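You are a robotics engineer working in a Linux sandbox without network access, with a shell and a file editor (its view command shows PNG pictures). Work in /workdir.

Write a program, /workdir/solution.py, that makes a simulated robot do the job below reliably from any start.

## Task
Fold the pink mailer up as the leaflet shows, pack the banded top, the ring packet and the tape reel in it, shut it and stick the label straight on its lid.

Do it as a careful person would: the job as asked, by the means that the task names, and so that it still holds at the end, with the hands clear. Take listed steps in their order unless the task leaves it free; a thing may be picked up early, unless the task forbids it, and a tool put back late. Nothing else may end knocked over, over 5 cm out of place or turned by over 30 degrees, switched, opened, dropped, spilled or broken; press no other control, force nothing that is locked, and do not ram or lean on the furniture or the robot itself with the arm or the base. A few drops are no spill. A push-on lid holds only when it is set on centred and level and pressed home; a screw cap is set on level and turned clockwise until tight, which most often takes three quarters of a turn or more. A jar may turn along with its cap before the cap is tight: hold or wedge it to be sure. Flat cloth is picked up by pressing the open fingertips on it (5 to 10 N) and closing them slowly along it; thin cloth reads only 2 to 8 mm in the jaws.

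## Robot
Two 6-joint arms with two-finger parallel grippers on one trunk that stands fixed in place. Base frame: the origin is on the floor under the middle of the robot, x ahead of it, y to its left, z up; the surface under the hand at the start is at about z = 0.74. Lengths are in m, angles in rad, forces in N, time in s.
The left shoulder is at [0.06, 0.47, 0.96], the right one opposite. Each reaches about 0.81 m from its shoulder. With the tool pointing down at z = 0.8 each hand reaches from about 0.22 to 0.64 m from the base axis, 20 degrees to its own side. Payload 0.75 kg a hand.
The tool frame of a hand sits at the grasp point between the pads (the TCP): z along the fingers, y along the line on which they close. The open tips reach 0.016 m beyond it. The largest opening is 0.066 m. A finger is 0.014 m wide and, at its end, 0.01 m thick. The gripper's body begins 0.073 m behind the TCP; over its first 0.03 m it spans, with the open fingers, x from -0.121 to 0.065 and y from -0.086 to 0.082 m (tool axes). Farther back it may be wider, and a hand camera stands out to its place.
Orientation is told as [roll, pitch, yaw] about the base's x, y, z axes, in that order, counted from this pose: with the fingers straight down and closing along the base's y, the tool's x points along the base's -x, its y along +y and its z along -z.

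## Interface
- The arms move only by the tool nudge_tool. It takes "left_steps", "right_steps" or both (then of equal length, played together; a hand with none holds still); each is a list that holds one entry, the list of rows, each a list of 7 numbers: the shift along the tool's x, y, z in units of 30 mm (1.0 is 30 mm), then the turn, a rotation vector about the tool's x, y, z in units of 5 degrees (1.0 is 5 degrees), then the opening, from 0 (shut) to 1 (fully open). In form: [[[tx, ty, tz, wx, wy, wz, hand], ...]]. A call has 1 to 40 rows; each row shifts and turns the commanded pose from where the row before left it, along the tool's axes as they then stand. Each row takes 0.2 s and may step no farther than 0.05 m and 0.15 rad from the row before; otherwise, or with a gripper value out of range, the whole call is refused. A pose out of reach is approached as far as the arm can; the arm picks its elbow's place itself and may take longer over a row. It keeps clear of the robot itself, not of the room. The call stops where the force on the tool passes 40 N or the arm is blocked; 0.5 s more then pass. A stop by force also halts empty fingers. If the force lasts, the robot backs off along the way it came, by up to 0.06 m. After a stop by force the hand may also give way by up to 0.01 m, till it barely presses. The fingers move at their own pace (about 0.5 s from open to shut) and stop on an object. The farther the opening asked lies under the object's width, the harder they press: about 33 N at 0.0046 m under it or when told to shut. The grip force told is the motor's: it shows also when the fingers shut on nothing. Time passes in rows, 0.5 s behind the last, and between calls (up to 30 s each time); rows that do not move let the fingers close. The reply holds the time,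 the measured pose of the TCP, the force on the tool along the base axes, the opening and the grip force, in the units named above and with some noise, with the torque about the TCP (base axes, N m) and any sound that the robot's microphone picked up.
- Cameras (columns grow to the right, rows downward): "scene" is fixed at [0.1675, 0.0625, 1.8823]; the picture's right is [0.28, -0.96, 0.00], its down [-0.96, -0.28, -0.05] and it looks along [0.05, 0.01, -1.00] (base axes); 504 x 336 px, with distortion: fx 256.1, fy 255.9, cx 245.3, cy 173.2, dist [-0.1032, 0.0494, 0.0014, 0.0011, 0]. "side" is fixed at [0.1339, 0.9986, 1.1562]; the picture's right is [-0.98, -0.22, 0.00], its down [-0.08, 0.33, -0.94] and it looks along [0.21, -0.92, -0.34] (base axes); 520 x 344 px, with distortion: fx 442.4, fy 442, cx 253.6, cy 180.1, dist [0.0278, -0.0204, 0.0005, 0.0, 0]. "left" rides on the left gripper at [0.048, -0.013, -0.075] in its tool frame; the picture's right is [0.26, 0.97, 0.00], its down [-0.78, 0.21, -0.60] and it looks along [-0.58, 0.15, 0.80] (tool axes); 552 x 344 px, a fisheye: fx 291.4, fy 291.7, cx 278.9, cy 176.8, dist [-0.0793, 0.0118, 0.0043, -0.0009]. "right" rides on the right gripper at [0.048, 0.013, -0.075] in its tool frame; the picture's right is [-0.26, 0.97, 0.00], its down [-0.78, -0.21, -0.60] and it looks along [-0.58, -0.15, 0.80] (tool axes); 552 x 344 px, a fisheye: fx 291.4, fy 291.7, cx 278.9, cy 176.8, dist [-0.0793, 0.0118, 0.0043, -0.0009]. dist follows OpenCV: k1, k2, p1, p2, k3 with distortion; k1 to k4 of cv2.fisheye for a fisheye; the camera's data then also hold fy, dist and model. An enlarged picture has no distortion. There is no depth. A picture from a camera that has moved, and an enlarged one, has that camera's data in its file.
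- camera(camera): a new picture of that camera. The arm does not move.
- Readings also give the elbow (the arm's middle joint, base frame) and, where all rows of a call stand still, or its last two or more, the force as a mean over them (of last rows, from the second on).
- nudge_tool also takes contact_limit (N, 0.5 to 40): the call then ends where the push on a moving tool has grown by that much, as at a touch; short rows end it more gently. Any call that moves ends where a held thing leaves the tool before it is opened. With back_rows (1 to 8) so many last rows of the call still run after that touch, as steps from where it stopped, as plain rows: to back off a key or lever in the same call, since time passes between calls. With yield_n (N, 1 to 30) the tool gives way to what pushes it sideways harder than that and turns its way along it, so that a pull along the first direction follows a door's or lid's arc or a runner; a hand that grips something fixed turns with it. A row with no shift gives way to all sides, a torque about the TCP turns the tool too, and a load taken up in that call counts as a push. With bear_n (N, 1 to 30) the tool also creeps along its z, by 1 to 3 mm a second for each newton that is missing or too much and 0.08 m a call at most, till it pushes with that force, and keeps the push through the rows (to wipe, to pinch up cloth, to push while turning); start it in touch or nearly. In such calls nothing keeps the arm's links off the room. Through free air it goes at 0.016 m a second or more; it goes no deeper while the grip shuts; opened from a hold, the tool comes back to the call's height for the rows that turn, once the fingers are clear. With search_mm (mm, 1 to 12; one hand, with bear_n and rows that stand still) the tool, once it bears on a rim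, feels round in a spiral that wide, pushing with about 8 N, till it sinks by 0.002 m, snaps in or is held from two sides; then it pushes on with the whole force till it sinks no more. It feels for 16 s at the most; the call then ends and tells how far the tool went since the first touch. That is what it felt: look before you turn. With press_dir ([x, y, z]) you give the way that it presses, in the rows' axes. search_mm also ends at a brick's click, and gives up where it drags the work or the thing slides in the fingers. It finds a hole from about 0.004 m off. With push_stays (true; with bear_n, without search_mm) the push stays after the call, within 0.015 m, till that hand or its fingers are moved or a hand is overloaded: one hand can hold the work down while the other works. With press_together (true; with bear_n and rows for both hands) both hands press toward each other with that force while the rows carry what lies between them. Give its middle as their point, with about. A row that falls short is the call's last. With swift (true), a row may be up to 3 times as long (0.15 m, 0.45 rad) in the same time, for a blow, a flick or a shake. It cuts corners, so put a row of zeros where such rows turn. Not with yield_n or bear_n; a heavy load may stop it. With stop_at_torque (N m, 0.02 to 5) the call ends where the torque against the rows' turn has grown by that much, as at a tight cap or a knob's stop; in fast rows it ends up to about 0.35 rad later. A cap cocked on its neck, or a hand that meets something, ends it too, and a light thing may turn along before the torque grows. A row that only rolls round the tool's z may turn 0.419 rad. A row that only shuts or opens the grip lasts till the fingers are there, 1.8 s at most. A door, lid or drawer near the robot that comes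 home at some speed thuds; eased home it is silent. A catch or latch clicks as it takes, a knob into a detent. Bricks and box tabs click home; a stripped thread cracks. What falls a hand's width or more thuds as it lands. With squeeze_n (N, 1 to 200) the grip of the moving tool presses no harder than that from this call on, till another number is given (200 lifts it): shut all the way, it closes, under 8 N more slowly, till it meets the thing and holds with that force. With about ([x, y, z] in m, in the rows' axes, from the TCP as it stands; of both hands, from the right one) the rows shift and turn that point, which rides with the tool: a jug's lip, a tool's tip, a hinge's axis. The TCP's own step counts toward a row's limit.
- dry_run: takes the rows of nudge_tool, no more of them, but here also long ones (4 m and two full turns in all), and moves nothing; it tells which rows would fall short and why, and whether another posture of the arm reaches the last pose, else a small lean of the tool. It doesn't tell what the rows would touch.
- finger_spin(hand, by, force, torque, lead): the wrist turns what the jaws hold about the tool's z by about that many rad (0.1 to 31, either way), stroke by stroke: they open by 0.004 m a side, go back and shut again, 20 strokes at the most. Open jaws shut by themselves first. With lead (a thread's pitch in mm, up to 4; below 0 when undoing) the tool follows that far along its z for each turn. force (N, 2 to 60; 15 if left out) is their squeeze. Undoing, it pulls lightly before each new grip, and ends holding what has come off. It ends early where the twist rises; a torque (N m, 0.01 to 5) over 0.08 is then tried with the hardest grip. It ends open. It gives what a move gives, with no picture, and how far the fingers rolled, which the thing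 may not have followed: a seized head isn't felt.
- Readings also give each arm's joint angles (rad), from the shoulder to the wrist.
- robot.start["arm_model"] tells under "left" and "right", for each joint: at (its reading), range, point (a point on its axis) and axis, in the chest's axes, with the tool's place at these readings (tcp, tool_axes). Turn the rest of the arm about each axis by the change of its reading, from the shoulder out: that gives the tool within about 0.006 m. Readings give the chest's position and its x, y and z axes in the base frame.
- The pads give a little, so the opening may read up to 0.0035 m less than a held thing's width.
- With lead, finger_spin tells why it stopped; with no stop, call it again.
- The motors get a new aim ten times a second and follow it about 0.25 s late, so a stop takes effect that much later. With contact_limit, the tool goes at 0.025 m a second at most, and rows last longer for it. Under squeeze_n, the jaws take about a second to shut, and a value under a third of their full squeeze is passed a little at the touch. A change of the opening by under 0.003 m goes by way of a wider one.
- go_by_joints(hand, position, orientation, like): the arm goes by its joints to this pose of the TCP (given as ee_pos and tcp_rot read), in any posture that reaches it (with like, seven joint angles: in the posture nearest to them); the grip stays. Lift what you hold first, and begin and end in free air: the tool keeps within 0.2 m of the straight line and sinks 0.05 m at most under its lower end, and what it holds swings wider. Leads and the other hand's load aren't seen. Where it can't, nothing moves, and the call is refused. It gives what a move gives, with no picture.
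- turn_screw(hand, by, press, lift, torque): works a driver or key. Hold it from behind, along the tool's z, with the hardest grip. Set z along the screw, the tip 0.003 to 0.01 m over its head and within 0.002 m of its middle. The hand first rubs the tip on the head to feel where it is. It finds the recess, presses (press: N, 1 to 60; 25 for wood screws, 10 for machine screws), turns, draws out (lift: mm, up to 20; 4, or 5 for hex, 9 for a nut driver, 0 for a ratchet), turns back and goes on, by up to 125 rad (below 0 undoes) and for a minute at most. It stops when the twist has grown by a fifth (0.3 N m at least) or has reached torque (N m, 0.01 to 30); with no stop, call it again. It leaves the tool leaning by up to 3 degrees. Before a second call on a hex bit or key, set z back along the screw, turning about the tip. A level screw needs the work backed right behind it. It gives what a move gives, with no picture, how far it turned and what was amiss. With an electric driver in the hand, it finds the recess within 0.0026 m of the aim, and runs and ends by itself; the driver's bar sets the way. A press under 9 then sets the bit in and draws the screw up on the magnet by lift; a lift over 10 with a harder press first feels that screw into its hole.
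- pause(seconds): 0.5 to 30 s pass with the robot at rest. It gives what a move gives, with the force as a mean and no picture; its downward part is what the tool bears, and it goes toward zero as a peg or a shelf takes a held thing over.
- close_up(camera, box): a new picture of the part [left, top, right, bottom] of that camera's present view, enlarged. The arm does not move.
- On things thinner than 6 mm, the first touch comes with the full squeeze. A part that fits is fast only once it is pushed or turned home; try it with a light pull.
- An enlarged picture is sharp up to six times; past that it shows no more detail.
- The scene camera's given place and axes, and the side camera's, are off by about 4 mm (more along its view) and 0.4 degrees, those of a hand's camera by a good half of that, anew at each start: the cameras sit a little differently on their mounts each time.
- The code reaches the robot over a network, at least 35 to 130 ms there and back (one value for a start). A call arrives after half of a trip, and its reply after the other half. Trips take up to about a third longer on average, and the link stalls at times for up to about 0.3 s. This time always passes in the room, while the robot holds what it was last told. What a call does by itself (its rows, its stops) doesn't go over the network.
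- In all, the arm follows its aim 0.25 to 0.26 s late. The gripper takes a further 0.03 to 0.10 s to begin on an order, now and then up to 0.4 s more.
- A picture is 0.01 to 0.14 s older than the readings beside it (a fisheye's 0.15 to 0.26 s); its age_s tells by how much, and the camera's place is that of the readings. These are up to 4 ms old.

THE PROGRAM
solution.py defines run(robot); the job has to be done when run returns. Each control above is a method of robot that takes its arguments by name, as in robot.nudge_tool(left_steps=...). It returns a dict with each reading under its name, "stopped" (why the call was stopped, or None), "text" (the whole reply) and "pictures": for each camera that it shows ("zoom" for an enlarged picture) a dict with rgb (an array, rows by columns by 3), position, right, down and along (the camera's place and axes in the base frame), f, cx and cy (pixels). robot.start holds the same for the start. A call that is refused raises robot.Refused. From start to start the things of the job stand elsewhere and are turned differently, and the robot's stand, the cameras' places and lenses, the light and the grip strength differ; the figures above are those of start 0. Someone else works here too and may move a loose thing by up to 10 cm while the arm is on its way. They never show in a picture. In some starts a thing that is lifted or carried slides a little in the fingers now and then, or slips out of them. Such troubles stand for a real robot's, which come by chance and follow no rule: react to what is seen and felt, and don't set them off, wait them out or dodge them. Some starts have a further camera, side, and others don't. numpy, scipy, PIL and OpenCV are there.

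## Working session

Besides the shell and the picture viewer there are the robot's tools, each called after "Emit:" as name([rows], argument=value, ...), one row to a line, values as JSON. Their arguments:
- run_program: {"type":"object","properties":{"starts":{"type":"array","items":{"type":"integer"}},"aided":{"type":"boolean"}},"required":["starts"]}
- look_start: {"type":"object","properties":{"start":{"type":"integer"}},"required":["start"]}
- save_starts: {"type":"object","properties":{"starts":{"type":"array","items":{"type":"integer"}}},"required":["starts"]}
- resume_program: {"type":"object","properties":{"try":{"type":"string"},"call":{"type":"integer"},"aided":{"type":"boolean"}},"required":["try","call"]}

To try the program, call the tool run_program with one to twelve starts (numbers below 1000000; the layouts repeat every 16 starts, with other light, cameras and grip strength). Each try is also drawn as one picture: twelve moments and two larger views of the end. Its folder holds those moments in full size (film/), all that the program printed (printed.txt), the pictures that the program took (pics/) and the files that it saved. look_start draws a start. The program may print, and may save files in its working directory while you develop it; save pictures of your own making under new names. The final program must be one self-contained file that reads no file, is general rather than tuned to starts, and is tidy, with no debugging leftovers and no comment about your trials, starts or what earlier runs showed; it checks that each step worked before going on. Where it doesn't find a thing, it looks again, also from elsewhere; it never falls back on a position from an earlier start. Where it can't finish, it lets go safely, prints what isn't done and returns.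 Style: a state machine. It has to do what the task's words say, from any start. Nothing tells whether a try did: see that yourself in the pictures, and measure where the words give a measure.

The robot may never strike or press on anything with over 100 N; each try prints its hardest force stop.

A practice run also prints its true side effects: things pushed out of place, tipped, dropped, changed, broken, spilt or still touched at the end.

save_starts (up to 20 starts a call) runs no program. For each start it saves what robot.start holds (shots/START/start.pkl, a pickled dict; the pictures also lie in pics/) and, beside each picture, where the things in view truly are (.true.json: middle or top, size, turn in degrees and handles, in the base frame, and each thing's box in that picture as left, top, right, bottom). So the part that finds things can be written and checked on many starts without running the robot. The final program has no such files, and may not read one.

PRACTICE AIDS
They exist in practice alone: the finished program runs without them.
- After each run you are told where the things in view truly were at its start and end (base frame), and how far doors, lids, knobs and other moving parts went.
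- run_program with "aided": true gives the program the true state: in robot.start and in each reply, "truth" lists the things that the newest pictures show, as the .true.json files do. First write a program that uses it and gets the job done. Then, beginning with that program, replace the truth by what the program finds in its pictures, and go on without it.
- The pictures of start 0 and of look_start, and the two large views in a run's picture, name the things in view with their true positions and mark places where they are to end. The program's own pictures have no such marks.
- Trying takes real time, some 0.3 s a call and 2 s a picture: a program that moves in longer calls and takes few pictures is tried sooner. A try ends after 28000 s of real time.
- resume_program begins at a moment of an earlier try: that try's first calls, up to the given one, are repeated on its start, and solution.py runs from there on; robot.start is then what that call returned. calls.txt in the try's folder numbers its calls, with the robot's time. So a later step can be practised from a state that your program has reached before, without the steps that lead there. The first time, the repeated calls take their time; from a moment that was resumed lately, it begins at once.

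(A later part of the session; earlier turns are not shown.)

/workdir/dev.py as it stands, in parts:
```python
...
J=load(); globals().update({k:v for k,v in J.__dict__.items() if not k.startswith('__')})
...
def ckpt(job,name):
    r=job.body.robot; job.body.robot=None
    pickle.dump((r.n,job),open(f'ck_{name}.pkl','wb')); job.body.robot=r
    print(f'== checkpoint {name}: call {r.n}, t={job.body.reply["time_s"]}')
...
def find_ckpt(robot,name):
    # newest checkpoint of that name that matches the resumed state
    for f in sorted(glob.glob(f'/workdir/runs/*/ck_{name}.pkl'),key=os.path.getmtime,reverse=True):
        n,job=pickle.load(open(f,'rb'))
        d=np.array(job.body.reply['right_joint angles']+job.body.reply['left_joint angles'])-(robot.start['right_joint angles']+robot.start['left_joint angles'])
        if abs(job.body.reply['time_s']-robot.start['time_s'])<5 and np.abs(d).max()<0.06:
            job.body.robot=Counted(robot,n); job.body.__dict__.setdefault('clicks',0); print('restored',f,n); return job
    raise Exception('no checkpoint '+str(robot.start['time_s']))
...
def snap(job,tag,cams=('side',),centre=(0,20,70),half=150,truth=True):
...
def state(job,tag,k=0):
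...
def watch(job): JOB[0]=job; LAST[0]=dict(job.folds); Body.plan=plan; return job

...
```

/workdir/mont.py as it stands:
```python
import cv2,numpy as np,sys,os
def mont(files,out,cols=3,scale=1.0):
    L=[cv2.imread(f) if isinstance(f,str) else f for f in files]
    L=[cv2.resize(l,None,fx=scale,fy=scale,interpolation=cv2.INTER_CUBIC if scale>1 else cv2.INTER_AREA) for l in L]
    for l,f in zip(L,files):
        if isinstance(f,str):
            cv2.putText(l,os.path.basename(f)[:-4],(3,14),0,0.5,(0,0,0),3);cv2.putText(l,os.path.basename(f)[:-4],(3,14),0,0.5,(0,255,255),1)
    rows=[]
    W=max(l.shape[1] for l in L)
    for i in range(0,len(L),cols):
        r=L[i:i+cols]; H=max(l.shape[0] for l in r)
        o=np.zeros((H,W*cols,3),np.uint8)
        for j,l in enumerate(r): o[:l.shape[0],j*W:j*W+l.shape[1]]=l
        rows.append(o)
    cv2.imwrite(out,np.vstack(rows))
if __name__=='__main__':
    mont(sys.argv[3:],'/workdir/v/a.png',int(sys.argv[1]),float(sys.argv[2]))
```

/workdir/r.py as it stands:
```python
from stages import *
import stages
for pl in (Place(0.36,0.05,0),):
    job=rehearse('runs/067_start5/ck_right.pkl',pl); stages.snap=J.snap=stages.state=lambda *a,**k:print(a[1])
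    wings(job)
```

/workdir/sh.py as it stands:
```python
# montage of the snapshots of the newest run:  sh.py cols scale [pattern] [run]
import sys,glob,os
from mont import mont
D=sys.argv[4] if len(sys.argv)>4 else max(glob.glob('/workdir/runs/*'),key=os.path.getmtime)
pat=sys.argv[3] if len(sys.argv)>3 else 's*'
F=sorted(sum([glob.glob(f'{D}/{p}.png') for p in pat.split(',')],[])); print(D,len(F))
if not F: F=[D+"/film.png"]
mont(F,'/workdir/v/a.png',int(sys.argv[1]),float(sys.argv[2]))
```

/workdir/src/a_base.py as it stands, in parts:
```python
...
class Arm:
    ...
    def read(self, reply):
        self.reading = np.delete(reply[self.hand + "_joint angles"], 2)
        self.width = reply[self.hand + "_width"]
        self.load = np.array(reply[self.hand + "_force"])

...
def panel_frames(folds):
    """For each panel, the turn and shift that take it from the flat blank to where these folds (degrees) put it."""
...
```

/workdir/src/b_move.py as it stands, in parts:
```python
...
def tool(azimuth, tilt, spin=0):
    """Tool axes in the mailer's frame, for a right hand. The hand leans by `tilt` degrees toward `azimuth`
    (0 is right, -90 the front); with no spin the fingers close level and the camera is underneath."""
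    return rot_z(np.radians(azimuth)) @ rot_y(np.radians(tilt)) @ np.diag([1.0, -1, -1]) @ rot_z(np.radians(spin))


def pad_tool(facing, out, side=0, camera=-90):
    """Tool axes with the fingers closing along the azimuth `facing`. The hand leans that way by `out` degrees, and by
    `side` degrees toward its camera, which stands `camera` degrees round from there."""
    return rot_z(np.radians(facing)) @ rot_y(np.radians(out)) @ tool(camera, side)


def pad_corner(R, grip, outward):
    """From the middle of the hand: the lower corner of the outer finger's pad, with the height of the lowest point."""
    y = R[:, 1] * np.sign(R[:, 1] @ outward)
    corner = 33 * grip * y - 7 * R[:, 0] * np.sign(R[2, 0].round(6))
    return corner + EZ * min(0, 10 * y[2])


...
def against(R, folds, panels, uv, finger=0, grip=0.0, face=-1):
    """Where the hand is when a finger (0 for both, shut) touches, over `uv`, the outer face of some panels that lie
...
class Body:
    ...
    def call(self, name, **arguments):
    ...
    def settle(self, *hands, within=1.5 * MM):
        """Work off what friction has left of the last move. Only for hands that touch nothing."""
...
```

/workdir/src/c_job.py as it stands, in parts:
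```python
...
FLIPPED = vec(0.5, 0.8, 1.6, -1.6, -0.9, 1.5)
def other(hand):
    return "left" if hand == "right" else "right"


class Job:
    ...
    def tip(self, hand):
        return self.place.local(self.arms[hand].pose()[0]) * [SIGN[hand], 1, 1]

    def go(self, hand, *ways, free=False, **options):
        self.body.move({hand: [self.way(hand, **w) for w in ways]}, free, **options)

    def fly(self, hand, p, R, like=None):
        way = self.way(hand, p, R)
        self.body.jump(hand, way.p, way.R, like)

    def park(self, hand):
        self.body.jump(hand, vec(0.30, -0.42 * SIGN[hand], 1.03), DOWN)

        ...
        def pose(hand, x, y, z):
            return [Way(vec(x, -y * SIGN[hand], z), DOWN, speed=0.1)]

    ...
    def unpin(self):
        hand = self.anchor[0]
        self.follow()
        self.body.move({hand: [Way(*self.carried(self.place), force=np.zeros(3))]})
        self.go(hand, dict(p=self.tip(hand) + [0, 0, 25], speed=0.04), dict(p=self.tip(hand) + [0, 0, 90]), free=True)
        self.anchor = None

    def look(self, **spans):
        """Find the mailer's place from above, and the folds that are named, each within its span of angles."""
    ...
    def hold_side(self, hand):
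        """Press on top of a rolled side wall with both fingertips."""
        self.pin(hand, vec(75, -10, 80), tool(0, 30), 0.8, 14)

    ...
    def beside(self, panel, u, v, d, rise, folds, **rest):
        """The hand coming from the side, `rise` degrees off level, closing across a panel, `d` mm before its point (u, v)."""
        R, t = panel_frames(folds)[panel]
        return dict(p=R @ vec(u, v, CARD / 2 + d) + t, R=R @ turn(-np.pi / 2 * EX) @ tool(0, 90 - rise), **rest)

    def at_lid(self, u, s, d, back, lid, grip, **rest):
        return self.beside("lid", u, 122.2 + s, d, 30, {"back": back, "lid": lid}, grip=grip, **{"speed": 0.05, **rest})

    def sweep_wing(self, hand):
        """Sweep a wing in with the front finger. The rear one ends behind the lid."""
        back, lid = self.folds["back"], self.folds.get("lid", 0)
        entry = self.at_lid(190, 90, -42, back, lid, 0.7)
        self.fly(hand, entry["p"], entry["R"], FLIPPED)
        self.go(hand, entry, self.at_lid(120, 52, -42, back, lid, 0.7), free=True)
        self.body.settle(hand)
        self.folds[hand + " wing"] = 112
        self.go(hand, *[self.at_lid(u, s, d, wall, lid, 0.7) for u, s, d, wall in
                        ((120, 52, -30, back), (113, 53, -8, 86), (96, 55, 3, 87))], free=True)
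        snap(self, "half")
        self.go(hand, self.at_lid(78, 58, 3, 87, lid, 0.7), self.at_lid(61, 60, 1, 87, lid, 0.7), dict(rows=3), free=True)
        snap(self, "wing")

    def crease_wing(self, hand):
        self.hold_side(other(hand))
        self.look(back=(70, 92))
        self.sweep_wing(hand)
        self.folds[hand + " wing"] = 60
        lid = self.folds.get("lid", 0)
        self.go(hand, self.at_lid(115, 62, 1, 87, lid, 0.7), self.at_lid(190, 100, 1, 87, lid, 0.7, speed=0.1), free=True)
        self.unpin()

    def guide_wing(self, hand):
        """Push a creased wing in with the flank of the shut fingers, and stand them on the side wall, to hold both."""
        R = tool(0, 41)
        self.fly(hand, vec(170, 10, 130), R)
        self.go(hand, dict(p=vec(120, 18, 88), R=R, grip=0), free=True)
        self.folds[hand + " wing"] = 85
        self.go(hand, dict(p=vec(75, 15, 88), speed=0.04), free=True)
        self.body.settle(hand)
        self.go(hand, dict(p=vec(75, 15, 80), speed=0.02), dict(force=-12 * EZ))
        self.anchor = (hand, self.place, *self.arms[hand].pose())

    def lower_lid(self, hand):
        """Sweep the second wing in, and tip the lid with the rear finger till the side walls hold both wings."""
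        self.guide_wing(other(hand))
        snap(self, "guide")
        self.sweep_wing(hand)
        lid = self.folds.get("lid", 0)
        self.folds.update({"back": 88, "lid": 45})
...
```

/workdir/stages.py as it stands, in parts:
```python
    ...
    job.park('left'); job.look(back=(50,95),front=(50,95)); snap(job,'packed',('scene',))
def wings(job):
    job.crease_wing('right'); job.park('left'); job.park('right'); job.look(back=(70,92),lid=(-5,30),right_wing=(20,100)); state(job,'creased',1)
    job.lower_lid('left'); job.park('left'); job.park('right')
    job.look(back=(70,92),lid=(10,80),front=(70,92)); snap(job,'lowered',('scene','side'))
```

View /workdir/v/a.png

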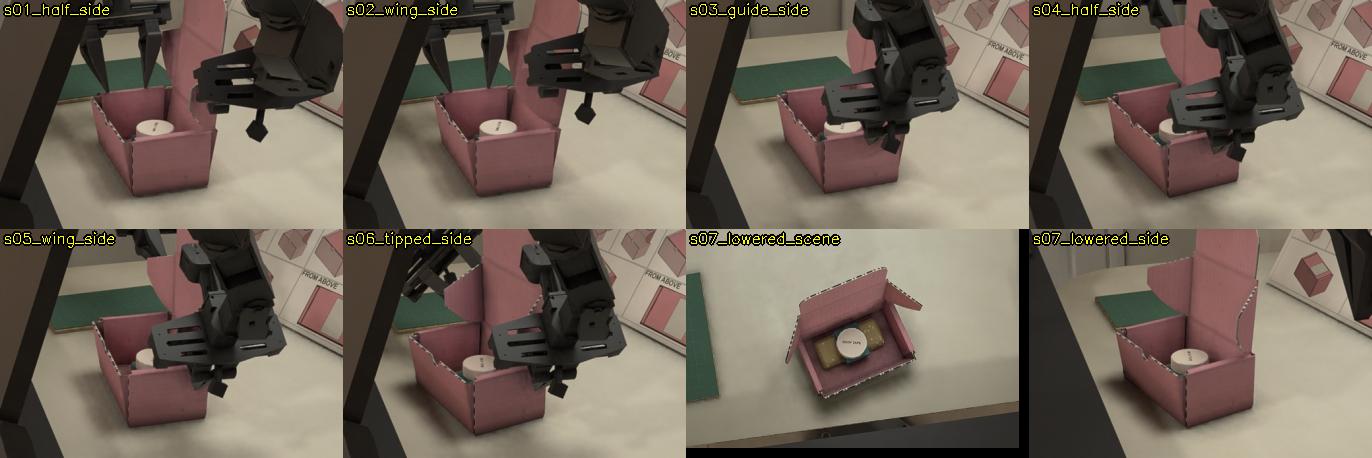

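```bash
cd /workdir; sed -n '1,40p' runs/072_start5/log.txt | cut -c1-150
```

```text
293 go_by_joints t=583.2 l p[343 144 920] F[-4  4  0] w57.4 r p[ 302 -416 1048] F[1 0 1] w32.8
294 nudge_tool t=585.0 l p[340 139 839] F[ 1 -1  3] w53.0 r p[ 302 -416 1048] F[0 0 0] w32.8
295 nudge_tool t=585.8 l p[341 140 838] F[ 2 -2 -3] w53.0 r p[ 302 -416 1048] F[ 0 -1  1] w32.8
296 nudge_tool t=586.5 l p[341 140 838] F[ 5 -4 -3] w53.0 r p[ 302 -416 1048] F[-1  0  0] w32.8
297 nudge_tool t=587.2 l p[341 139 839] F[ 4 -4 -4] w53.0 r p[ 302 -416 1048] F[ 0  1 -1] w32.8
298 nudge_tool t=589.2 l p[342 138 830] F[ 1 -2 20] w53.1 r p[ 302 -416 1048] F[ 1  1 -1] w32.8
300 go_by_joints t=593.1 l p[342 138 830] F[ 2 -2 20] w53.2 r p[ 469 -144  912] F[-8 -2  2] w32.8
301 nudge_tool t=595.4 l p[342 139 830] F[ 3 -1 19] w53.2 r p[463 -74 869] F[-7 -4  3] w46.1
302 nudge_tool t=596.2 l p[342 139 830] F[ 2 -1 19] w53.2 r p[464 -73 870] F[-7 -3  2] w46.1
303 nudge_tool t=596.9 l p[342 139 830] F[ 2 -3 21] w53.2 r p[462 -74 868] F[ 8  4 -6] w46.1
304 nudge_tool t=597.7 l p[342 139 830] F[ 1 -2 21] w53.2 r p[462 -75 868] F[ 6  4 -6] w46.1
305 nudge_tool t=600.0 l p[342 139 830] F[ 2  0 21] w53.2 r p[411 -58 878] F[ 8  4 -5] w45.6
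307 nudge_tool t=602.1 l p[342 139 830] F[ 2  0 20] w53.2 r p[411 -19 882] F[-6 -7  2] w46.2
309 nudge_tool t=604.9 l p[342 139 830] F[ 1 -2 20] w53.2 r p[ 415 -146  923] F[ 7  4 -4] w46.3
310 nudge_tool t=606.5 l p[342 139 830] F[ 4 -2  4] w53.2 r p[ 415 -146  923] F[ 7  3 -5] w46.3
311 nudge_tool t=608.8 l p[343 141 918] F[ 0  0 -5] w52.9 r p[ 415 -146  924] F[ 6  3 -4] w46.3
312 go_by_joints t=610.6 l p[ 292  428 1045] F[ 5 -1  1] w52.9 r p[ 414 -146  924] F[ 5  3 -4] w46.3
313 go_by_joints t=614.4 l p[ 291  428 1044] F[ 2 -1  0] w52.9 r p[ 302 -416 1044] F[ 4  1 -2] w46.3
315 go_by_joints t=616.9 l p[ 291  429 1044] F[ 3 -1  0] w52.9 r p[ 366 -126  887] F[-3 -2  3] w46.3
316 nudge_tool t=618.4 l p[ 291  429 1044] F[ 3 -1  1] w52.9 r p[372 -76 841] F[-4 -4  3] w0.1
317 nudge_tool t=620.2 l p[ 291  429 1044] F[ 2 -1  0] w52.9 r p[370 -30 841] F[-5 -6  2] w0.1
318 nudge_tool t=620.9 l p[ 291  429 1044] F[ 2 -1  0] w52.9 r p[372 -29 842] F[-4 -4  2] w0.1
319 nudge_tool t=621.7 l p[ 291  429 1044] F[ 2 -1  0] w52.9 r p[371 -28 841] F[-4 -4  2] w0.1
320 nudge_tool t=622.4 l p[ 291  429 1044] F[ 2 -1  0] w52.9 r p[367 -30 838] F[ 5  3 -1] w0.1
321 nudge_tool t=624.1 l p[ 291  429 1044] F[3 0 0] w52.9 r p[366 -33 822] F[-4 -4 12] w0.1
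323 go_by_joints t=628.0 l p[480 258 899] F[-7  0  1] w52.9 r p[366 -33 822] F[-3 -3 12] w0.1
324 nudge_tool t=630.4 l p[475 189 855] F[-7  2  3] w46.2 r p[366 -33 822] F[-3 -2 12] w0.1
325 nudge_tool t=631.1 l p[474 190 855] F[ 7 -2 -4] w46.2 r p[366 -33 822] F[-3 -3 12] w0.1
326 nudge_tool t=631.9 l p[474 190 857] F[ 9 -4 -4] w46.2 r p[366 -33 822] F[-2 -3 12] w0.1
327 nudge_tool t=634.2 l p[426 177 870] F[ 9  3 -3] w46.0 r p[366 -39 813] F[ 1 -2  4] w0.1
329 nudge_tool t=636.2 l p[444 156 874] F[-3 13  6] w45.7 r p[376 -51 808] F[-1 -8  3] w0.1
331 nudge_tool t=640.3 l p[356 136 846] F[2 2 4] w29.1 r p[373 -49 806] F[ 0 -5  2] w0.1
333 nudge_tool t=642.9 l p[314 258 887] F[ 4 -3 -5] w29.5 r p[364 -42 807] F[-2 -2  1] w0.1
334 nudge_tool t=645.7 l p[312 259 888] F[ 4  0 -5] w29.5 r p[ 358 -125  904] F[ 6  5 -4] w0.1
335 go_by_joints t=649.3 l p[ 290  430 1041] F[ 0 -1 -4] w29.5 r p[ 357 -126  905] F[ 5  4 -4] w0.1
336 go_by_joints t=651.4 l p[ 290  430 1042] F[ 2  0 -3] w29.5 r p[ 303 -414 1046] F[4 1 0] w0.1
```

```bash
cd /workdir; python3 - <<'EOF'
s=open('src/c_job.py').read()
s=s[:s.index('    def sweep_wing(self, hand):')]+'''    def sweep_wing(self, hand):
        """Sweep a wing in with the front finger. The rear one ends behind the lid."""
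        def at(u, s, d):
            return self.at_lid(u, s, d, self.folds["back"], self.folds.get("lid", 0), 0.55)

        self.fly(hand, at(190, 90, -38)["p"], at(190, 90, -38)["R"], FLIPPED)
        self.go(hand, at(190, 90, -38), at(116, 52, -38), free=True)
        self.body.settle(hand)
        self.folds[hand + " wing"] = 112
        self.go(hand, at(116, 52, -28), at(110, 53, -7), at(97, 55, 7), at(79, 57, 12), at(60, 58, 10), dict(rows=3), free=True)
        snap(self, "wing")

    def guide_wing(self, hand):
        """Push a creased wing in with the flank of the rear finger, and stand both fingers on the side wall."""
        R, wing = tool(0, 41), self.at_lid(150, 75, 10, self.folds["back"], self.folds.get("lid", 0), 0.55)
        self.folds[hand + " wing"] = 58
        self.go(hand, wing, dict(p=vec(150, -10, 110), R=R, grip=0.6), dict(p=vec(120, -8, 88)), free=True)
        self.folds[hand + " wing"] = 85
        self.go(hand, dict(p=vec(74, -10, 88), speed=0.04), free=True)
        self.body.settle(hand)
        self.go(hand, dict(p=vec(74, -10, 80), speed=0.02), dict(force=-14 * EZ))

    def lower_lid(self):
        """Fold both wings in, and tip the lid with a finger till the side walls hold them."""
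        self.hold_side("left")
        self.look(back=(70, 92))
        self.sweep_wing("right")
        self.guide_wing("right")
        snap(self, "guide")
        tip(self, "right")
        self.unpin()
        self.anchor = ("right", self.place, *self.arms["right"].pose())
        self.sweep_wing("left")
        back, lid = self.folds["back"], self.folds.get("lid", 0)
        self.folds.update({"back": 86, "lid": 47})
        self.go("left", *[self.at_lid(63, 62, 13.6, *x, 0.45) for x in np.linspace((back, lid), (86, 47), 6)], dict(rows=5))
        snap(self, "tipped")
        tip(self, "right")
        self.folds.update({"left wing": 88, "right wing": 88})
        self.go("left", self.at_lid(95, 70, 12, 86, 47, 0.45), self.at_lid(190, 120, 12, 86, 47, 0.45, speed=0.1), free=True)
        self.go("right", dict(force=0 * EZ), dict(p=vec(125, -10, 120)), dict(p=vec(170, -10, 160)), free=True)
        self.anchor = None
'''
s=s.replace("self.fly(hand, at(190, 90, -38)[\"p\"]","self.fly(hand, at(190, 90, -38)[\"p\"]")
open('src/c_job.py','w').write(s)
s=open('stages.py').read()
s=s.replace("    job.crease_wing('right'); job.park('left'); job.park('right'); job.look(back=(70,92),lid=(-5,30),right_wing=(20,100)); state(job,'creased',1)\n    job.lower_lid('left'); job.park","    J.tip=tip; job.lower_lid(); job.park")
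open('stages.py','w').write(s)
EOF
sed -i 's/for pl in .*/for pl in (Place(0.36,0.05,0),Place(0.36,0,0),Place(0.36,0.1,0)):/' r.py; python3 r.py
```

```text
wing
  [8] near: r:fing-right wing=2
  [9] near: r:fing-right wing=2
guide
     R [ 74. -10.  80.] dq [0 0 0 0 0 0] F [-1  5  1]
  [10] near: r:fing-right wing=2
  [11] near: r:fing-right wing=2
  [13] near: r:fing-right wing=2
  [14] near: r:fing-right wing=2
wing
  [15] near: r:fing-right wing=2 l:fing-lid=6 l:fing-left wing=6
tipped
     R [ 74. -10.  80.] dq [0 0 0 0 0 0] F [-1  5  1]
  [16] near: r:fing-right wing=6
lowered
wing
  [8] near: r:fing-right wing=2
  [9] near: r:fing-right wing=2
guide
     R [ 74. -10.  80.] dq [0 0 0 0 0 0] F [-1  5  1]
  [10] near: r:fing-right wing=2
  [11] near: r:fing-right wing=2
  [13] near: r:fing-right wing=2
  [14] near: r:fing-right wing=2
wing
  [15] near: r:fing-right wing=2 l:fing-lid=6 l:fing-left wing=6
tipped
     R [ 74. -10.  80.] dq [0 0 0 0 0 0] F [-1  5  1]
  [16] near: r:fing-right wing=6
lowered
wing
  [8] near: r:fing-right wing=2
  [9] near: r:fing-right wing=2
guide
     R [ 74. -10.  80.] dq [0 0 0 0 0 0] F [-1  5  1]
  [10] near: r:fing-right wing=2
  [11] near: r:fing-right wing=2
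  [13] near: r:fing-right wing=2
  [14] near: r:fing-right wing=2
wing
  [15] near: r:fing-right wing=2 l:fing-lid=6 l:fing-left wing=6
tipped
     R [ 74. -10.  80.] dq [0 0 0 0 0 0] F [-1  5  1]
  [16] near: r:fing-right wing=6
lowered
```

Emit:
resume_program(try="071_start5", call=292, aided=true)

```text
start 5: the program ran to its end; ended at 638 s after 31 calls; force stops 0; side effects: none; picture: runs/073_start5/film.png
truly, at the start (base frame, m): pink mailer middle [0.334, 0.048, 0.741], turned -101.0 degrees; banded top middle [0.447, 0.372, 0.757], turned -83.0 degrees; pink mailer inside top [0.338, 0.047, 0.743], turned -101.0 degrees; ring packet middle [0.372, 0.389, 0.757], turned -95.0 degrees; tape reel middle [0.304, 0.341, 0.757], turned -87.0 degrees; label middle [0.325, -0.325, 0.815], turned -90.0 degrees; small green board middle [0.378, 0.369, 0.744], turned -87.0 degrees; pink mailer left inner wall middle [0.373, 0.243, 0.741], turned to 0.0 degrees (shut 90.0, open 0.0); pink mailer left wall top middle [0.365, 0.205, 0.741], turned to 0.0 degrees (shut 90.0, open 0.0); pink mailer right outer wall middle [0.31, -0.07, 0.741], turned to -0.0 degrees (shut 90.0, open 0.0); pink mailer right front ear middle [0.232, -0.035, 0.741], turned to -0.0 degrees (shut 90.0, open 0.0); pink mailer right wall top middle [0.302, -0.109, 0.741], turned to 0.0 degrees (shut 90.0, open 0.0); pink mailer front wall middle [0.25, 0.065, 0.741], turned to -0.0 degrees (shut 90.0, open 0.0); pink mailer left outer wall middle [0.357, 0.166, 0.741], turned to -0.0 degrees (shut 90.0, open 0.0); pink mailer right back ear middle [0.396, -0.068, 0.741], turned to 0.0 degrees (shut 90.0, open 0.0); pink mailer right inner wall middle [0.295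, -0.147, 0.741], turned to 0.0 degrees (shut 90.0, open 0.0)
truly, at the end (base frame, m): pink mailer middle [0.327, 0.06, 0.741], turned -72.0 degrees; banded top middle [0.339, 0.063, 0.751], turned -72.0 degrees; pink mailer inside top [0.331, 0.061, 0.743], turned -72.0 degrees; ring packet middle [0.335, 0.06, 0.768], turned -162.0 degrees; tape reel middle [0.333, 0.062, 0.784], turned -99.0 degrees; label middle [0.325, -0.325, 0.815], turned -90.0 degrees; label feeder middle [0.365, -0.325, 0.777], turned -90.0 degrees; small green board middle [0.377, 0.369, 0.744], turned -87.0 degrees; pink mailer left lid wing middle [0.33, 0.148, 0.861], turned to 67.0 degrees (shut 90.0, open 0.0); pink mailer left wall top middle [0.302, 0.136, 0.815], turned to 83.2 degrees (shut 90.0, open 0.0); pink mailer tuck flap middle [0.381, 0.078, 0.942], turned to 0.0 degrees (shut 90.0, open 0.0); pink mailer left back ear middle [0.33, 0.145, 0.778], turned to 89.4 degrees (shut 90.0, open 0.0); pink mailer left outer wall middle [0.301, 0.139, 0.778], turned to 89.6 degrees (shut 90.0, open 0.0); pink mailer left inner wall middle [0.303, 0.133, 0.78], turned to 96.2 degrees (shut 90.0, open 0.0); skirt on a hanger middle [0.548, -0.725, 1.092], turned -178.0 degrees; pink mailer left front ear middle [0.271, 0.126, 0.779], turned to 89.4 degrees (shut 90.0, open 0.0)
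truly, parts that move: pink mailer left inner wall turns from 90 (shut) to 0 (open) degrees: 0 at the start, 0 to 99.9 on the way, 96.2 at the end; pink mailer left wall top turns from 90 (shut) to 0 (open) degrees: 0 at the start, 0 to 83.5 on the way, 83.2 at the end; pink mailer right outer wall turns from 90 (shut) to 0 (open) degrees: -0 at the start, -0 to 90.4 on the way, 89.7 at the end; pink mailer right front ear turns from 90 (shut) to 0 (open) degrees: -0 at the start, -0 to 90.8 on the way, 89.4 at the end; pink mailer right wall top turns from 90 (shut) to 0 (open) degrees: 0 at the start, 0 to 79.6 on the way, 79.6 at the end; pink mailer front wall turns from 90 (shut) to 0 (open) degrees: -0 at the start, -0 to 81.1 on the way, 81.1 at the end; pink mailer left outer wall turns from 90 (shut) to 0 (open) degrees: -0 at the start, -0 to 90.1 on the way, 89.6 at the end; pink mailer right back ear turns from 90 (shut) to 0 (open) degrees: 0 at the start, 0 to 90.6 on the way, 89.4 at the end
restored /workdir/runs/071_start5/ck_packed.pkl 292
  look [-0.6  0.8  0.2] 248 {'back': '82.4+-0.1'}
[301] 01 wing: R[ 64 59 130] e[ 4 3 -3] F[ 7 -6 1] w36  LBE=91 LFE=91 LIW=96 LOW=90 LWT=83 RBE=89 RLW=109 RWT=80 ltab u75.7 w1.1 | box [-6 -6  3] yaw 0.8 tilt 1
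[308] 02 guide: R[ 75 -11 80] e[ 1 -1 0] F[-3 3 16] w40  LBE=89 LFE=89 LIW=96 LOW=90 LWT=84 RFE=89 RIW=100 RLW=76 ROW=90 RWT=80 ltab u75.7 w1.1 rtab u75.7 w1.5 | box [-6 -7  1] yaw 0.8 tilt 0
     R [ 74.8 -10.6  79.7] dq [ 1 -2  3 -5  3 -1] F [-3  3 16]
[314] 03 wing: L[-64 60 132] e[-4 4 -1] F[-6 -5 3] w36  LBE=89 LLW=114 LWT=83 RBE=91 RFE=91 RIW=100 RLW=78 ROW=90 RWT=80 ltab u75.3 w1.1 rtab u75.6 w1.4 | box [-7 -7  3] yaw 0.7 tilt 1
[316] 04 tipped: L[-77 22 115] e[-14 20 5] F[-7 5 5] w31  LBE=89 LLW=125 LWT=83 L=6 RBE=89 RFE=89 RIW=100 RLW=64 ROW=90 RWT=80 ltab u75.3 w1.1 rtab u75.6 w1.5 | box [-11 -24   1] yaw 10.7 tilt 0
     R [ 75.6 -12.2  78.3] dq [ 1 -2  7 -7  0 30] F [ 4 -2 18]
  look [-15.8   2.9   2.1] 72 {'back': '68.6+-1.1', 'lid': '81.8+-36.2', 'front': '65.9+-1.1'}
[323] 05 lowered:   LBE=89 LFE=89 LIW=96 LLW=67 LOW=90 LWT=83 ltab u75.7 w1.1 rtab u75.6 w1.5 | box [ -9 -18   1] yaw 15.6 tilt 0
== checkpoint wings: call 323, t=637.6
```

```bash
cd /workdir; python3 sh.py 3 0.8
```

```text
/workdir/runs/073_start5 6
```

View /workdir/v/a.png

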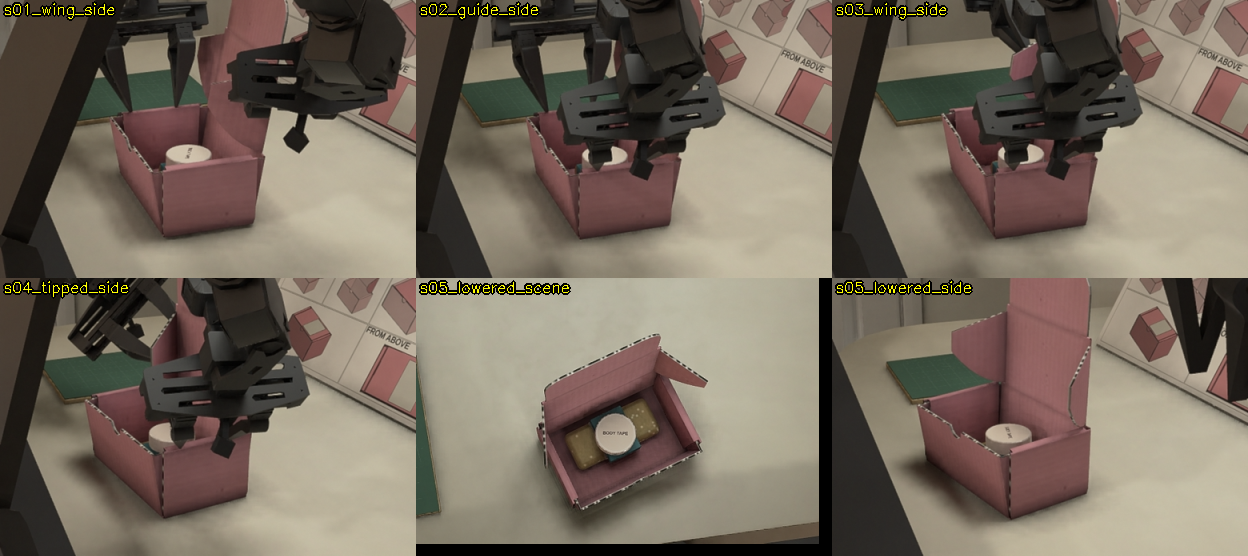

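```bash
cd /workdir; cat > solution.py <<'EOF'
import sys; sys.path.insert(0,'/workdir')
from stages import *
def see(job,tag):
    b=job.body; b.call('close_up',camera='side',box=[200,100,400,300]) if 0 else snap(job,tag)
def run(robot):
    job=watch(find_ckpt(robot,'packed')); job.nocheck=1
    for hand,u,wait in (('right',58,0),('left',50,20)):
        job.hold_side(other(hand)); job.look(back=(70,92))
        job.sweep_wing(hand)
        back=job.folds['back']; at=lambda u,s,d,g,**k: job.at_lid(u,s,d,back,0,g,**k)
        job.go(hand,at(u,58,9,0.35),at(u,58,4,0.12,rows=3),dict(grip=0),dict(rows=3),squeeze_n=200)
        snap(job,'pinch')
        if wait: job.body.call('pause',seconds=wait); snap(job,'pinch2')
        job.go(hand,at(u,58,10,0.55),at(115,62,10,0.55),at(190,100,10,0.55,speed=0.1),free=True)
        snap(job,'free'); job.body.call('pause',seconds=20); snap(job,'free2')
        job.folds[hand+' wing']=85
        job.unpin(); job.park(hand); job.park(other(hand))
    snap(job,'end',('scene',)); ckpt(job,'creased')
EOF
```

```text
(no output)
```

Emit:
resume_program(try="071_start5", call=292, aided=true)

```text
start 5: the program ran to its end; ended at 705 s after 42 calls; force stops 0; side effects: none; picture: runs/074_start5/film.png
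truly, at the start (base frame, m): pink mailer middle [0.334, 0.048, 0.741], turned -101.0 degrees; banded top middle [0.447, 0.372, 0.757], turned -83.0 degrees; pink mailer inside top [0.338, 0.047, 0.743], turned -101.0 degrees; ring packet middle [0.372, 0.389, 0.757], turned -95.0 degrees; tape reel middle [0.304, 0.341, 0.757], turned -87.0 degrees; label middle [0.325, -0.325, 0.815], turned -90.0 degrees; small green board middle [0.378, 0.369, 0.744], turned -87.0 degrees; pink mailer left inner wall middle [0.373, 0.243, 0.741], turned to 0.0 degrees (shut 90.0, open 0.0); pink mailer left wall top middle [0.365, 0.205, 0.741], turned to 0.0 degrees (shut 90.0, open 0.0); pink mailer right outer wall middle [0.31, -0.07, 0.741], turned to -0.0 degrees (shut 90.0, open 0.0); pink mailer right front ear middle [0.232, -0.035, 0.741], turned to -0.0 degrees (shut 90.0, open 0.0); pink mailer right wall top middle [0.302, -0.109, 0.741], turned to 0.0 degrees (shut 90.0, open 0.0); pink mailer front wall middle [0.25, 0.065, 0.741], turned to -0.0 degrees (shut 90.0, open 0.0); pink mailer left outer wall middle [0.357, 0.166, 0.741], turned to -0.0 degrees (shut 90.0, open 0.0); pink mailer right back ear middle [0.396, -0.068, 0.741], turned to 0.0 degrees (shut 90.0, open 0.0); pink mailer right inner wall middle [0.295, -0.147, 0.741], turned to 0.0 degrees (shut 90.0, open 0.0)
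truly, at the end (base frame, m): pink mailer middle [0.357, 0.055, 0.741], turned -89.0 degrees; banded top middle [0.369, 0.054, 0.751], turned -89.0 degrees; pink mailer inside top [0.361, 0.055, 0.743], turned -89.0 degrees; ring packet middle [0.365, 0.052, 0.768], turned -179.0 degrees; tape reel middle [0.363, 0.054, 0.784], turned -116.0 degrees; label middle [0.325, -0.325, 0.815], turned -90.0 degrees; label feeder middle [0.365, -0.325, 0.777], turned -90.0 degrees; small green board middle [0.377, 0.369, 0.744], turned -87.0 degrees; pink mailer left lid wing middle [0.396, 0.121, 0.863], turned to 103.5 degrees (shut 90.0, open 0.0); pink mailer left wall top middle [0.355, 0.135, 0.815], turned to 84.1 degrees (shut 90.0, open 0.0); pink mailer left front ear middle [0.322, 0.134, 0.779], turned to 89.3 degrees (shut 90.0, open 0.0); pink mailer left outer wall middle [0.355, 0.139, 0.778], turned to 89.5 degrees (shut 90.0, open 0.0); skirt on a hanger middle [0.548, -0.725, 1.092], turned -178.0 degrees; pink mailer left inner wall middle [0.355, 0.131, 0.78], turned to 95.3 degrees (shut 90.0, open 0.0); pink mailer left back ear middle [0.388, 0.136, 0.779], turned to 89.3 degrees (shut 90.0, open 0.0); pink mailer tuck flap middle [0.435, 0.056, 0.94], turned to -0.0 degrees (shut 90.0, open 0.0)
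truly, parts that move: pink mailer left inner wall turns from 90 (shut) to 0 (open) degrees: 0 at the start, 0 to 99.9 on the way, 95.3 at the end; pink mailer left wall top turns from 90 (shut) to 0 (open) degrees: 0 at the start, 0 to 84.3 on the way, 84.1 at the end; pink mailer right outer wall turns from 90 (shut) to 0 (open) degrees: -0 at the start, -0 to 90.4 on the way, 89.6 at the end; pink mailer right front ear turns from 90 (shut) to 0 (open) degrees: -0 at the start, -0 to 90.7 on the way, 89.4 at the end; pink mailer right wall top turns from 90 (shut) to 0 (open) degrees: 0 at the start, 0 to 79.6 on the way, 79.5 at the end; pink mailer front wall turns from 90 (shut) to 0 (open) degrees: -0 at the start, -0 to 81.3 on the way, 81.3 at the end; pink mailer left outer wall turns from 90 (shut) to 0 (open) degrees: -0 at the start, -0 to 90 on the way, 89.5 at the end; pink mailer right back ear turns from 90 (shut) to 0 (open) degrees: 0 at the start, 0 to 90.8 on the way, 89.4 at the end
restored /workdir/runs/071_start5/ck_packed.pkl 292
  look [-0.7  0.8  0.2] 242 {'back': '82.4+-0.1'}
[301] 01 wing: R[ 64 59 130] e[ 4 3 -3] F[ 7 -6 2] w36  LBE=91 LFE=91 LIW=96 LOW=90 LWT=84 RBE=89 RLW=109 RWT=80 ltab u75.7 w1.0 | box [-7 -7  3] yaw 0.9 tilt 1
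[303] 02 pinch: R[ 62 67 130] e[ 4 5 -2] F[ 5 -7 2] w3  LBE=91 LFE=91 LIW=96 LOW=90 LWT=84 RLW=172 RWT=80 ltab u75.7 w1.0 | box [-7 -7  3] yaw 0.9 tilt 1
[305] 03 free: R[191 62 174] e[ 1 0 -1] F[-5 6 -3] w36  BW=81 FW=81 LBE=89 LFE=89 LIW=96 LOW=90 LWT=84 RLW=93 ltab u75.7 w1.1 | box [-7 -7  1] yaw 0.9 tilt 0
[307] 04 free2: R[192 60 176] e[ 2 -2 2] F[-1 3 -2] w36  BW=81 FW=81 LBE=89 LFE=90 LIW=95 LOW=90 LWT=84 RLW=93 ltab u75.8 w1.0 | box [-6 -7  1] yaw 0.9 tilt 0
  look [ 0.4  0.2 -0.3] 331 {'back': '82.6+-0.1'}
[321] 05 wing: L[-64 60 133] e[-4 4 0] F[-5 -5 3] w36  LBE=89 LLW=108 LWT=84 RBE=90 RFE=90 RIW=100 RLW=93 ROW=90 RWT=80 ltab u75.7 w1.0 rtab u75.7 w1.5 | box [-7 -7  5] yaw 0.9 tilt 2
[323] 06 pinch: L[-55 66 132] e[-5 4 0] F[-6 -7 6] w4  LLW=172 LWT=84 RBE=90 RFE=90 RIW=100 RLW=93 ROW=90 RWT=80 ltab u75.7 w1.0 rtab u75.7 w1.5 | box [-6 -6  4] yaw 0.9 tilt 2
[325] 07 pinch2: L[-54 67 132] e[-4 5 0] F[-4 -1 4] w4  LLW=172 LWT=84 RBE=91 RFE=91 RIW=100 RLW=93 ROW=90 RWT=80 ltab u75.5 w1.0 rtab u75.7 w1.4 | box [-6 -5  4] yaw 0.9 tilt 2
[327] 08 free: L[-187 62 175] e[3 0 0] F[ 1 6 -4] w36  BW=81 FW=81 LLW=104 RBE=89 RFE=89 RIW=100 RLW=93 ROW=90 RWT=80 ltab u75.5 w1.0 rtab u75.6 w1.5 | box [-6 -5  2] yaw 0.9 tilt 1
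[329] 09 free2: L[-188 60 177] e[ 2 -1 3] F[ 0 3 -2] w36  BW=81 FW=81 LLW=104 RBE=89 RFE=89 RIW=100 RLW=93 ROW=90 RWT=80 ltab u75.5 w1.0 rtab u75.7 w1.5 | box [-6 -5  1] yaw 0.9 tilt 0
[334] 10 end:   LBE=89 LFE=89 LIW=95 LLW=104 LOW=90 LWT=84 ltab u75.7 w1.0 rtab u75.6 w1.5 | box [-7 -6  1] yaw 0.8 tilt 0
== checkpoint creased: call 334, t=705.4
```

```bash
cd /workdir; python3 - <<'EOF'
s=open('src/c_job.py').read()
s=s[:s.index('    def sweep_wing(self, hand):')]+'''    def crease_tuck(self, hand):
        """Take the tuck flap from the side and roll it over."""
        back = self.folds["back"]

        def at(lid, tuck, u=54, **rest):
            return self.beside("tuck", u, 255, 0, -8, {"back": back, "lid": lid, "tuck": tuck}, **{"speed": 0.06, **rest})

        self.fly(hand, at(0, 0, 170)["p"] + 20 * EZ, at(0, 0)["R"], FLIPPED)
        self.go(hand, at(0, 0, 150, grip=0.6), at(0, 0, 90), free=True)
        self.body.settle(hand)
        self.go(hand, at(0, 0), dict(grip=0.12, rows=3), dict(grip=0), dict(rows=2), squeeze_n=12)
        snap(self, "tuck", centre=(0, 20, 120))
        self.folds.update(lid=24, tuck=102)
        self.go(hand, *[at(24 * t ** 0.7, 102 * t) for t in np.linspace(0, 1, 9)[1:]])
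        snap(self, "rolled", centre=(0, 20, 120))
        self.folds.update(lid=8, tuck=54)
        self.go(hand, at(16, 78), at(8, 54), dict(grip=0.5, rows=3), at(8, 54, 175), free=True, squeeze_n=200)

    def crease_wing(self, hand):
        """Sweep a wing in with the front finger till the rear one is behind the lid, and pinch it flat."""
        def at(u, s, d, grip=0.55, **rest):
            return self.at_lid(u, s, d, self.folds["back"], self.folds.get("lid", 0), grip, **rest)

        self.fly(hand, at(190, 90, -38)["p"], at(190, 90, -38)["R"], FLIPPED)
        self.go(hand, at(190, 90, -38), at(116, 52, -38), free=True)
        self.body.settle(hand)
        self.folds[hand + " wing"] = 112
        self.go(hand, at(116, 52, -28), at(110, 53, -7), at(97, 55, 7), at(79, 57, 12), at(60, 56, 10), at(54, 56, 8, 0.35),
                at(54, 56, 2, 0.12, rows=3), dict(grip=0), dict(rows=12), squeeze_n=200)
        snap(self, "wing")
        self.folds[hand + " wing"] = 95
        self.go(hand, at(56, 56, 10), at(115, 62, 10), at(190, 100, 10, speed=0.1), free=True)

    def tuck_in(self, hand):
        """Push the tuck flap down and in with the front finger, while the other hand backs the box, and press the lid home."""
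        stop, R, back = other(hand), tool(25, 60), self.folds["back"]
        behind = against(R, self.folds, ["back"], (55, 112)) + EY
        self.fly(stop, behind + [90, 30, 70], R)
        self.go(stop, dict(p=behind + [50, 20, 25], R=R, grip=0), dict(p=behind + [0, 8, 0]), free=True)
        self.body.settle(stop)
        self.go(stop, dict(p=behind, speed=0.02))
        R = pad_tool(-90, 3, 25, 90)

        def push(lid, tuck, away=0):
            folds = {"back": back, "lid": lid, "tuck": tuck}
            axes, shift = panel_frames(folds)["tuck"]
            pad = axes @ vec(-48, 250, -away) + shift
            return dict(p=pad - pad_corner(R, 1, -EY) + 7 * R[:, 0] * 0, R=R, grip=1, speed=0.04)

        level = 90 - back
        lid, tuck = self.folds["lid"], self.folds["tuck"]
        self.fly(hand, push(lid, tuck)["p"] + [30, 0, 50], R)
        self.go(hand, push(lid, tuck, 12), free=True)
        self.body.settle(hand)
        self.folds.update(lid=level + 45, tuck=103)
        self.go(hand, push(lid, tuck), *[push(level + a, b) for a, b in ((15, 70), (22, 80), (30, 89), (38, 97), (45, 103))])
        snap(self, "entry")
        self.folds.update(lid=level + 68, tuck=98)
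        self.go(hand, *[push(level + a, b) for a, b in ((52, 104), (60, 102), (68, 98))])
        snap(self, "in")
        self.folds.update(lid=level + 90, tuck=85)
        self.go(hand, dict(p=vec(-45, -28, 88), speed=0.03), dict(p=vec(-45, -36, 79), speed=0.03), dict(force=-5 * EZ), dict(rows=5))
        snap(self, "pressed")
        self.go(hand, dict(force=0 * EZ), dict(p=vec(-20, -36, 150)), dict(p=vec(120, -36, 170), speed=0.12), free=True)
        self.go(stop, dict(p=behind + [0, 10, 0]), dict(p=behind + [90, 30, 70]), free=True)
'''
open('src/c_job.py','w').write(s)
s=open('stages.py').read()
s=s[:s.index('def wings(job)')]+'''def wings(job):
    job.hold_side('left'); job.look(back=(70,92))
    job.crease_tuck('right'); job.look(back=(70,92),lid=(-5,30),tuck=(30,80)); state(job,'tuck',1)
    job.crease_wing('right'); job.unpin(); job.park('left')
    job.hold_side('right'); job.look(back=(70,92),lid=(-5,30),tuck=(30,80))
    job.crease_wing('left'); job.unpin(); job.park('left'); job.park('right')
    job.look(back=(70,92),lid=(-5,30),tuck=(30,80),front=(70,92)); snap(job,'wings',('scene','side'))
def shut(job):
    job.tuck_in('left'); job.park('left'); job.park('right')
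    job.look(back=(70,92),lid=(40,110),front=(70,92)); snap(job,'shut',('scene','side'))
'''
open('stages.py','w').write(s)
EOF
sed -i 's/    wings(job)/    job.folds["lid"]=0; job.nocheck=pl.x[1]!=0.05; wings(job); shut(job)/' r.py; python3 r.py
```

```text
  [6] near: r:cam-right wing=-1
tuck
  [7] near: l:fing-left wing=-1 r:cam-right wing=-1 r:rail-right wing=3 l:brk-tuck=6
rolled
  [8] near: l:fing-left wing=-1 r:rail-right wing=1 r:cam-right wing=2
tuck
  [11] near: r:fing-right wing=-1 r:fing-lid=1
wing
  [17] near: r:fing-right wing=4
  [18] near: r:fing-right wing=5
  [20] near: r:fing-right wing=5
  [21] near: l:fing-left wing=-1 l:fing-lid=1 r:fing-right wing=5
wing
  [22] near: r:fing-right wing=5
  [23] near: r:fing-right wing=5
  [24] near: r:fing-right wing=5
wings
entry
in
pressed
shut
tuck
rolled
tuck
wing
wing
wings
  [31] left q [ 0.88  0.84  0.65  0.25  1.29 -0.73] reach 0.591
entry
in
pressed
shut
tuck
rolled
tuck
wing
wing
wings
  [28] right q [ 0.65  1.14  0.84  1.14  1.2  -1.84] reach 0.575
  [29] right q [ 0.66  1.11  0.9   1.16  1.18 -1.87] reach 0.569
entry
in
pressed
shut
```

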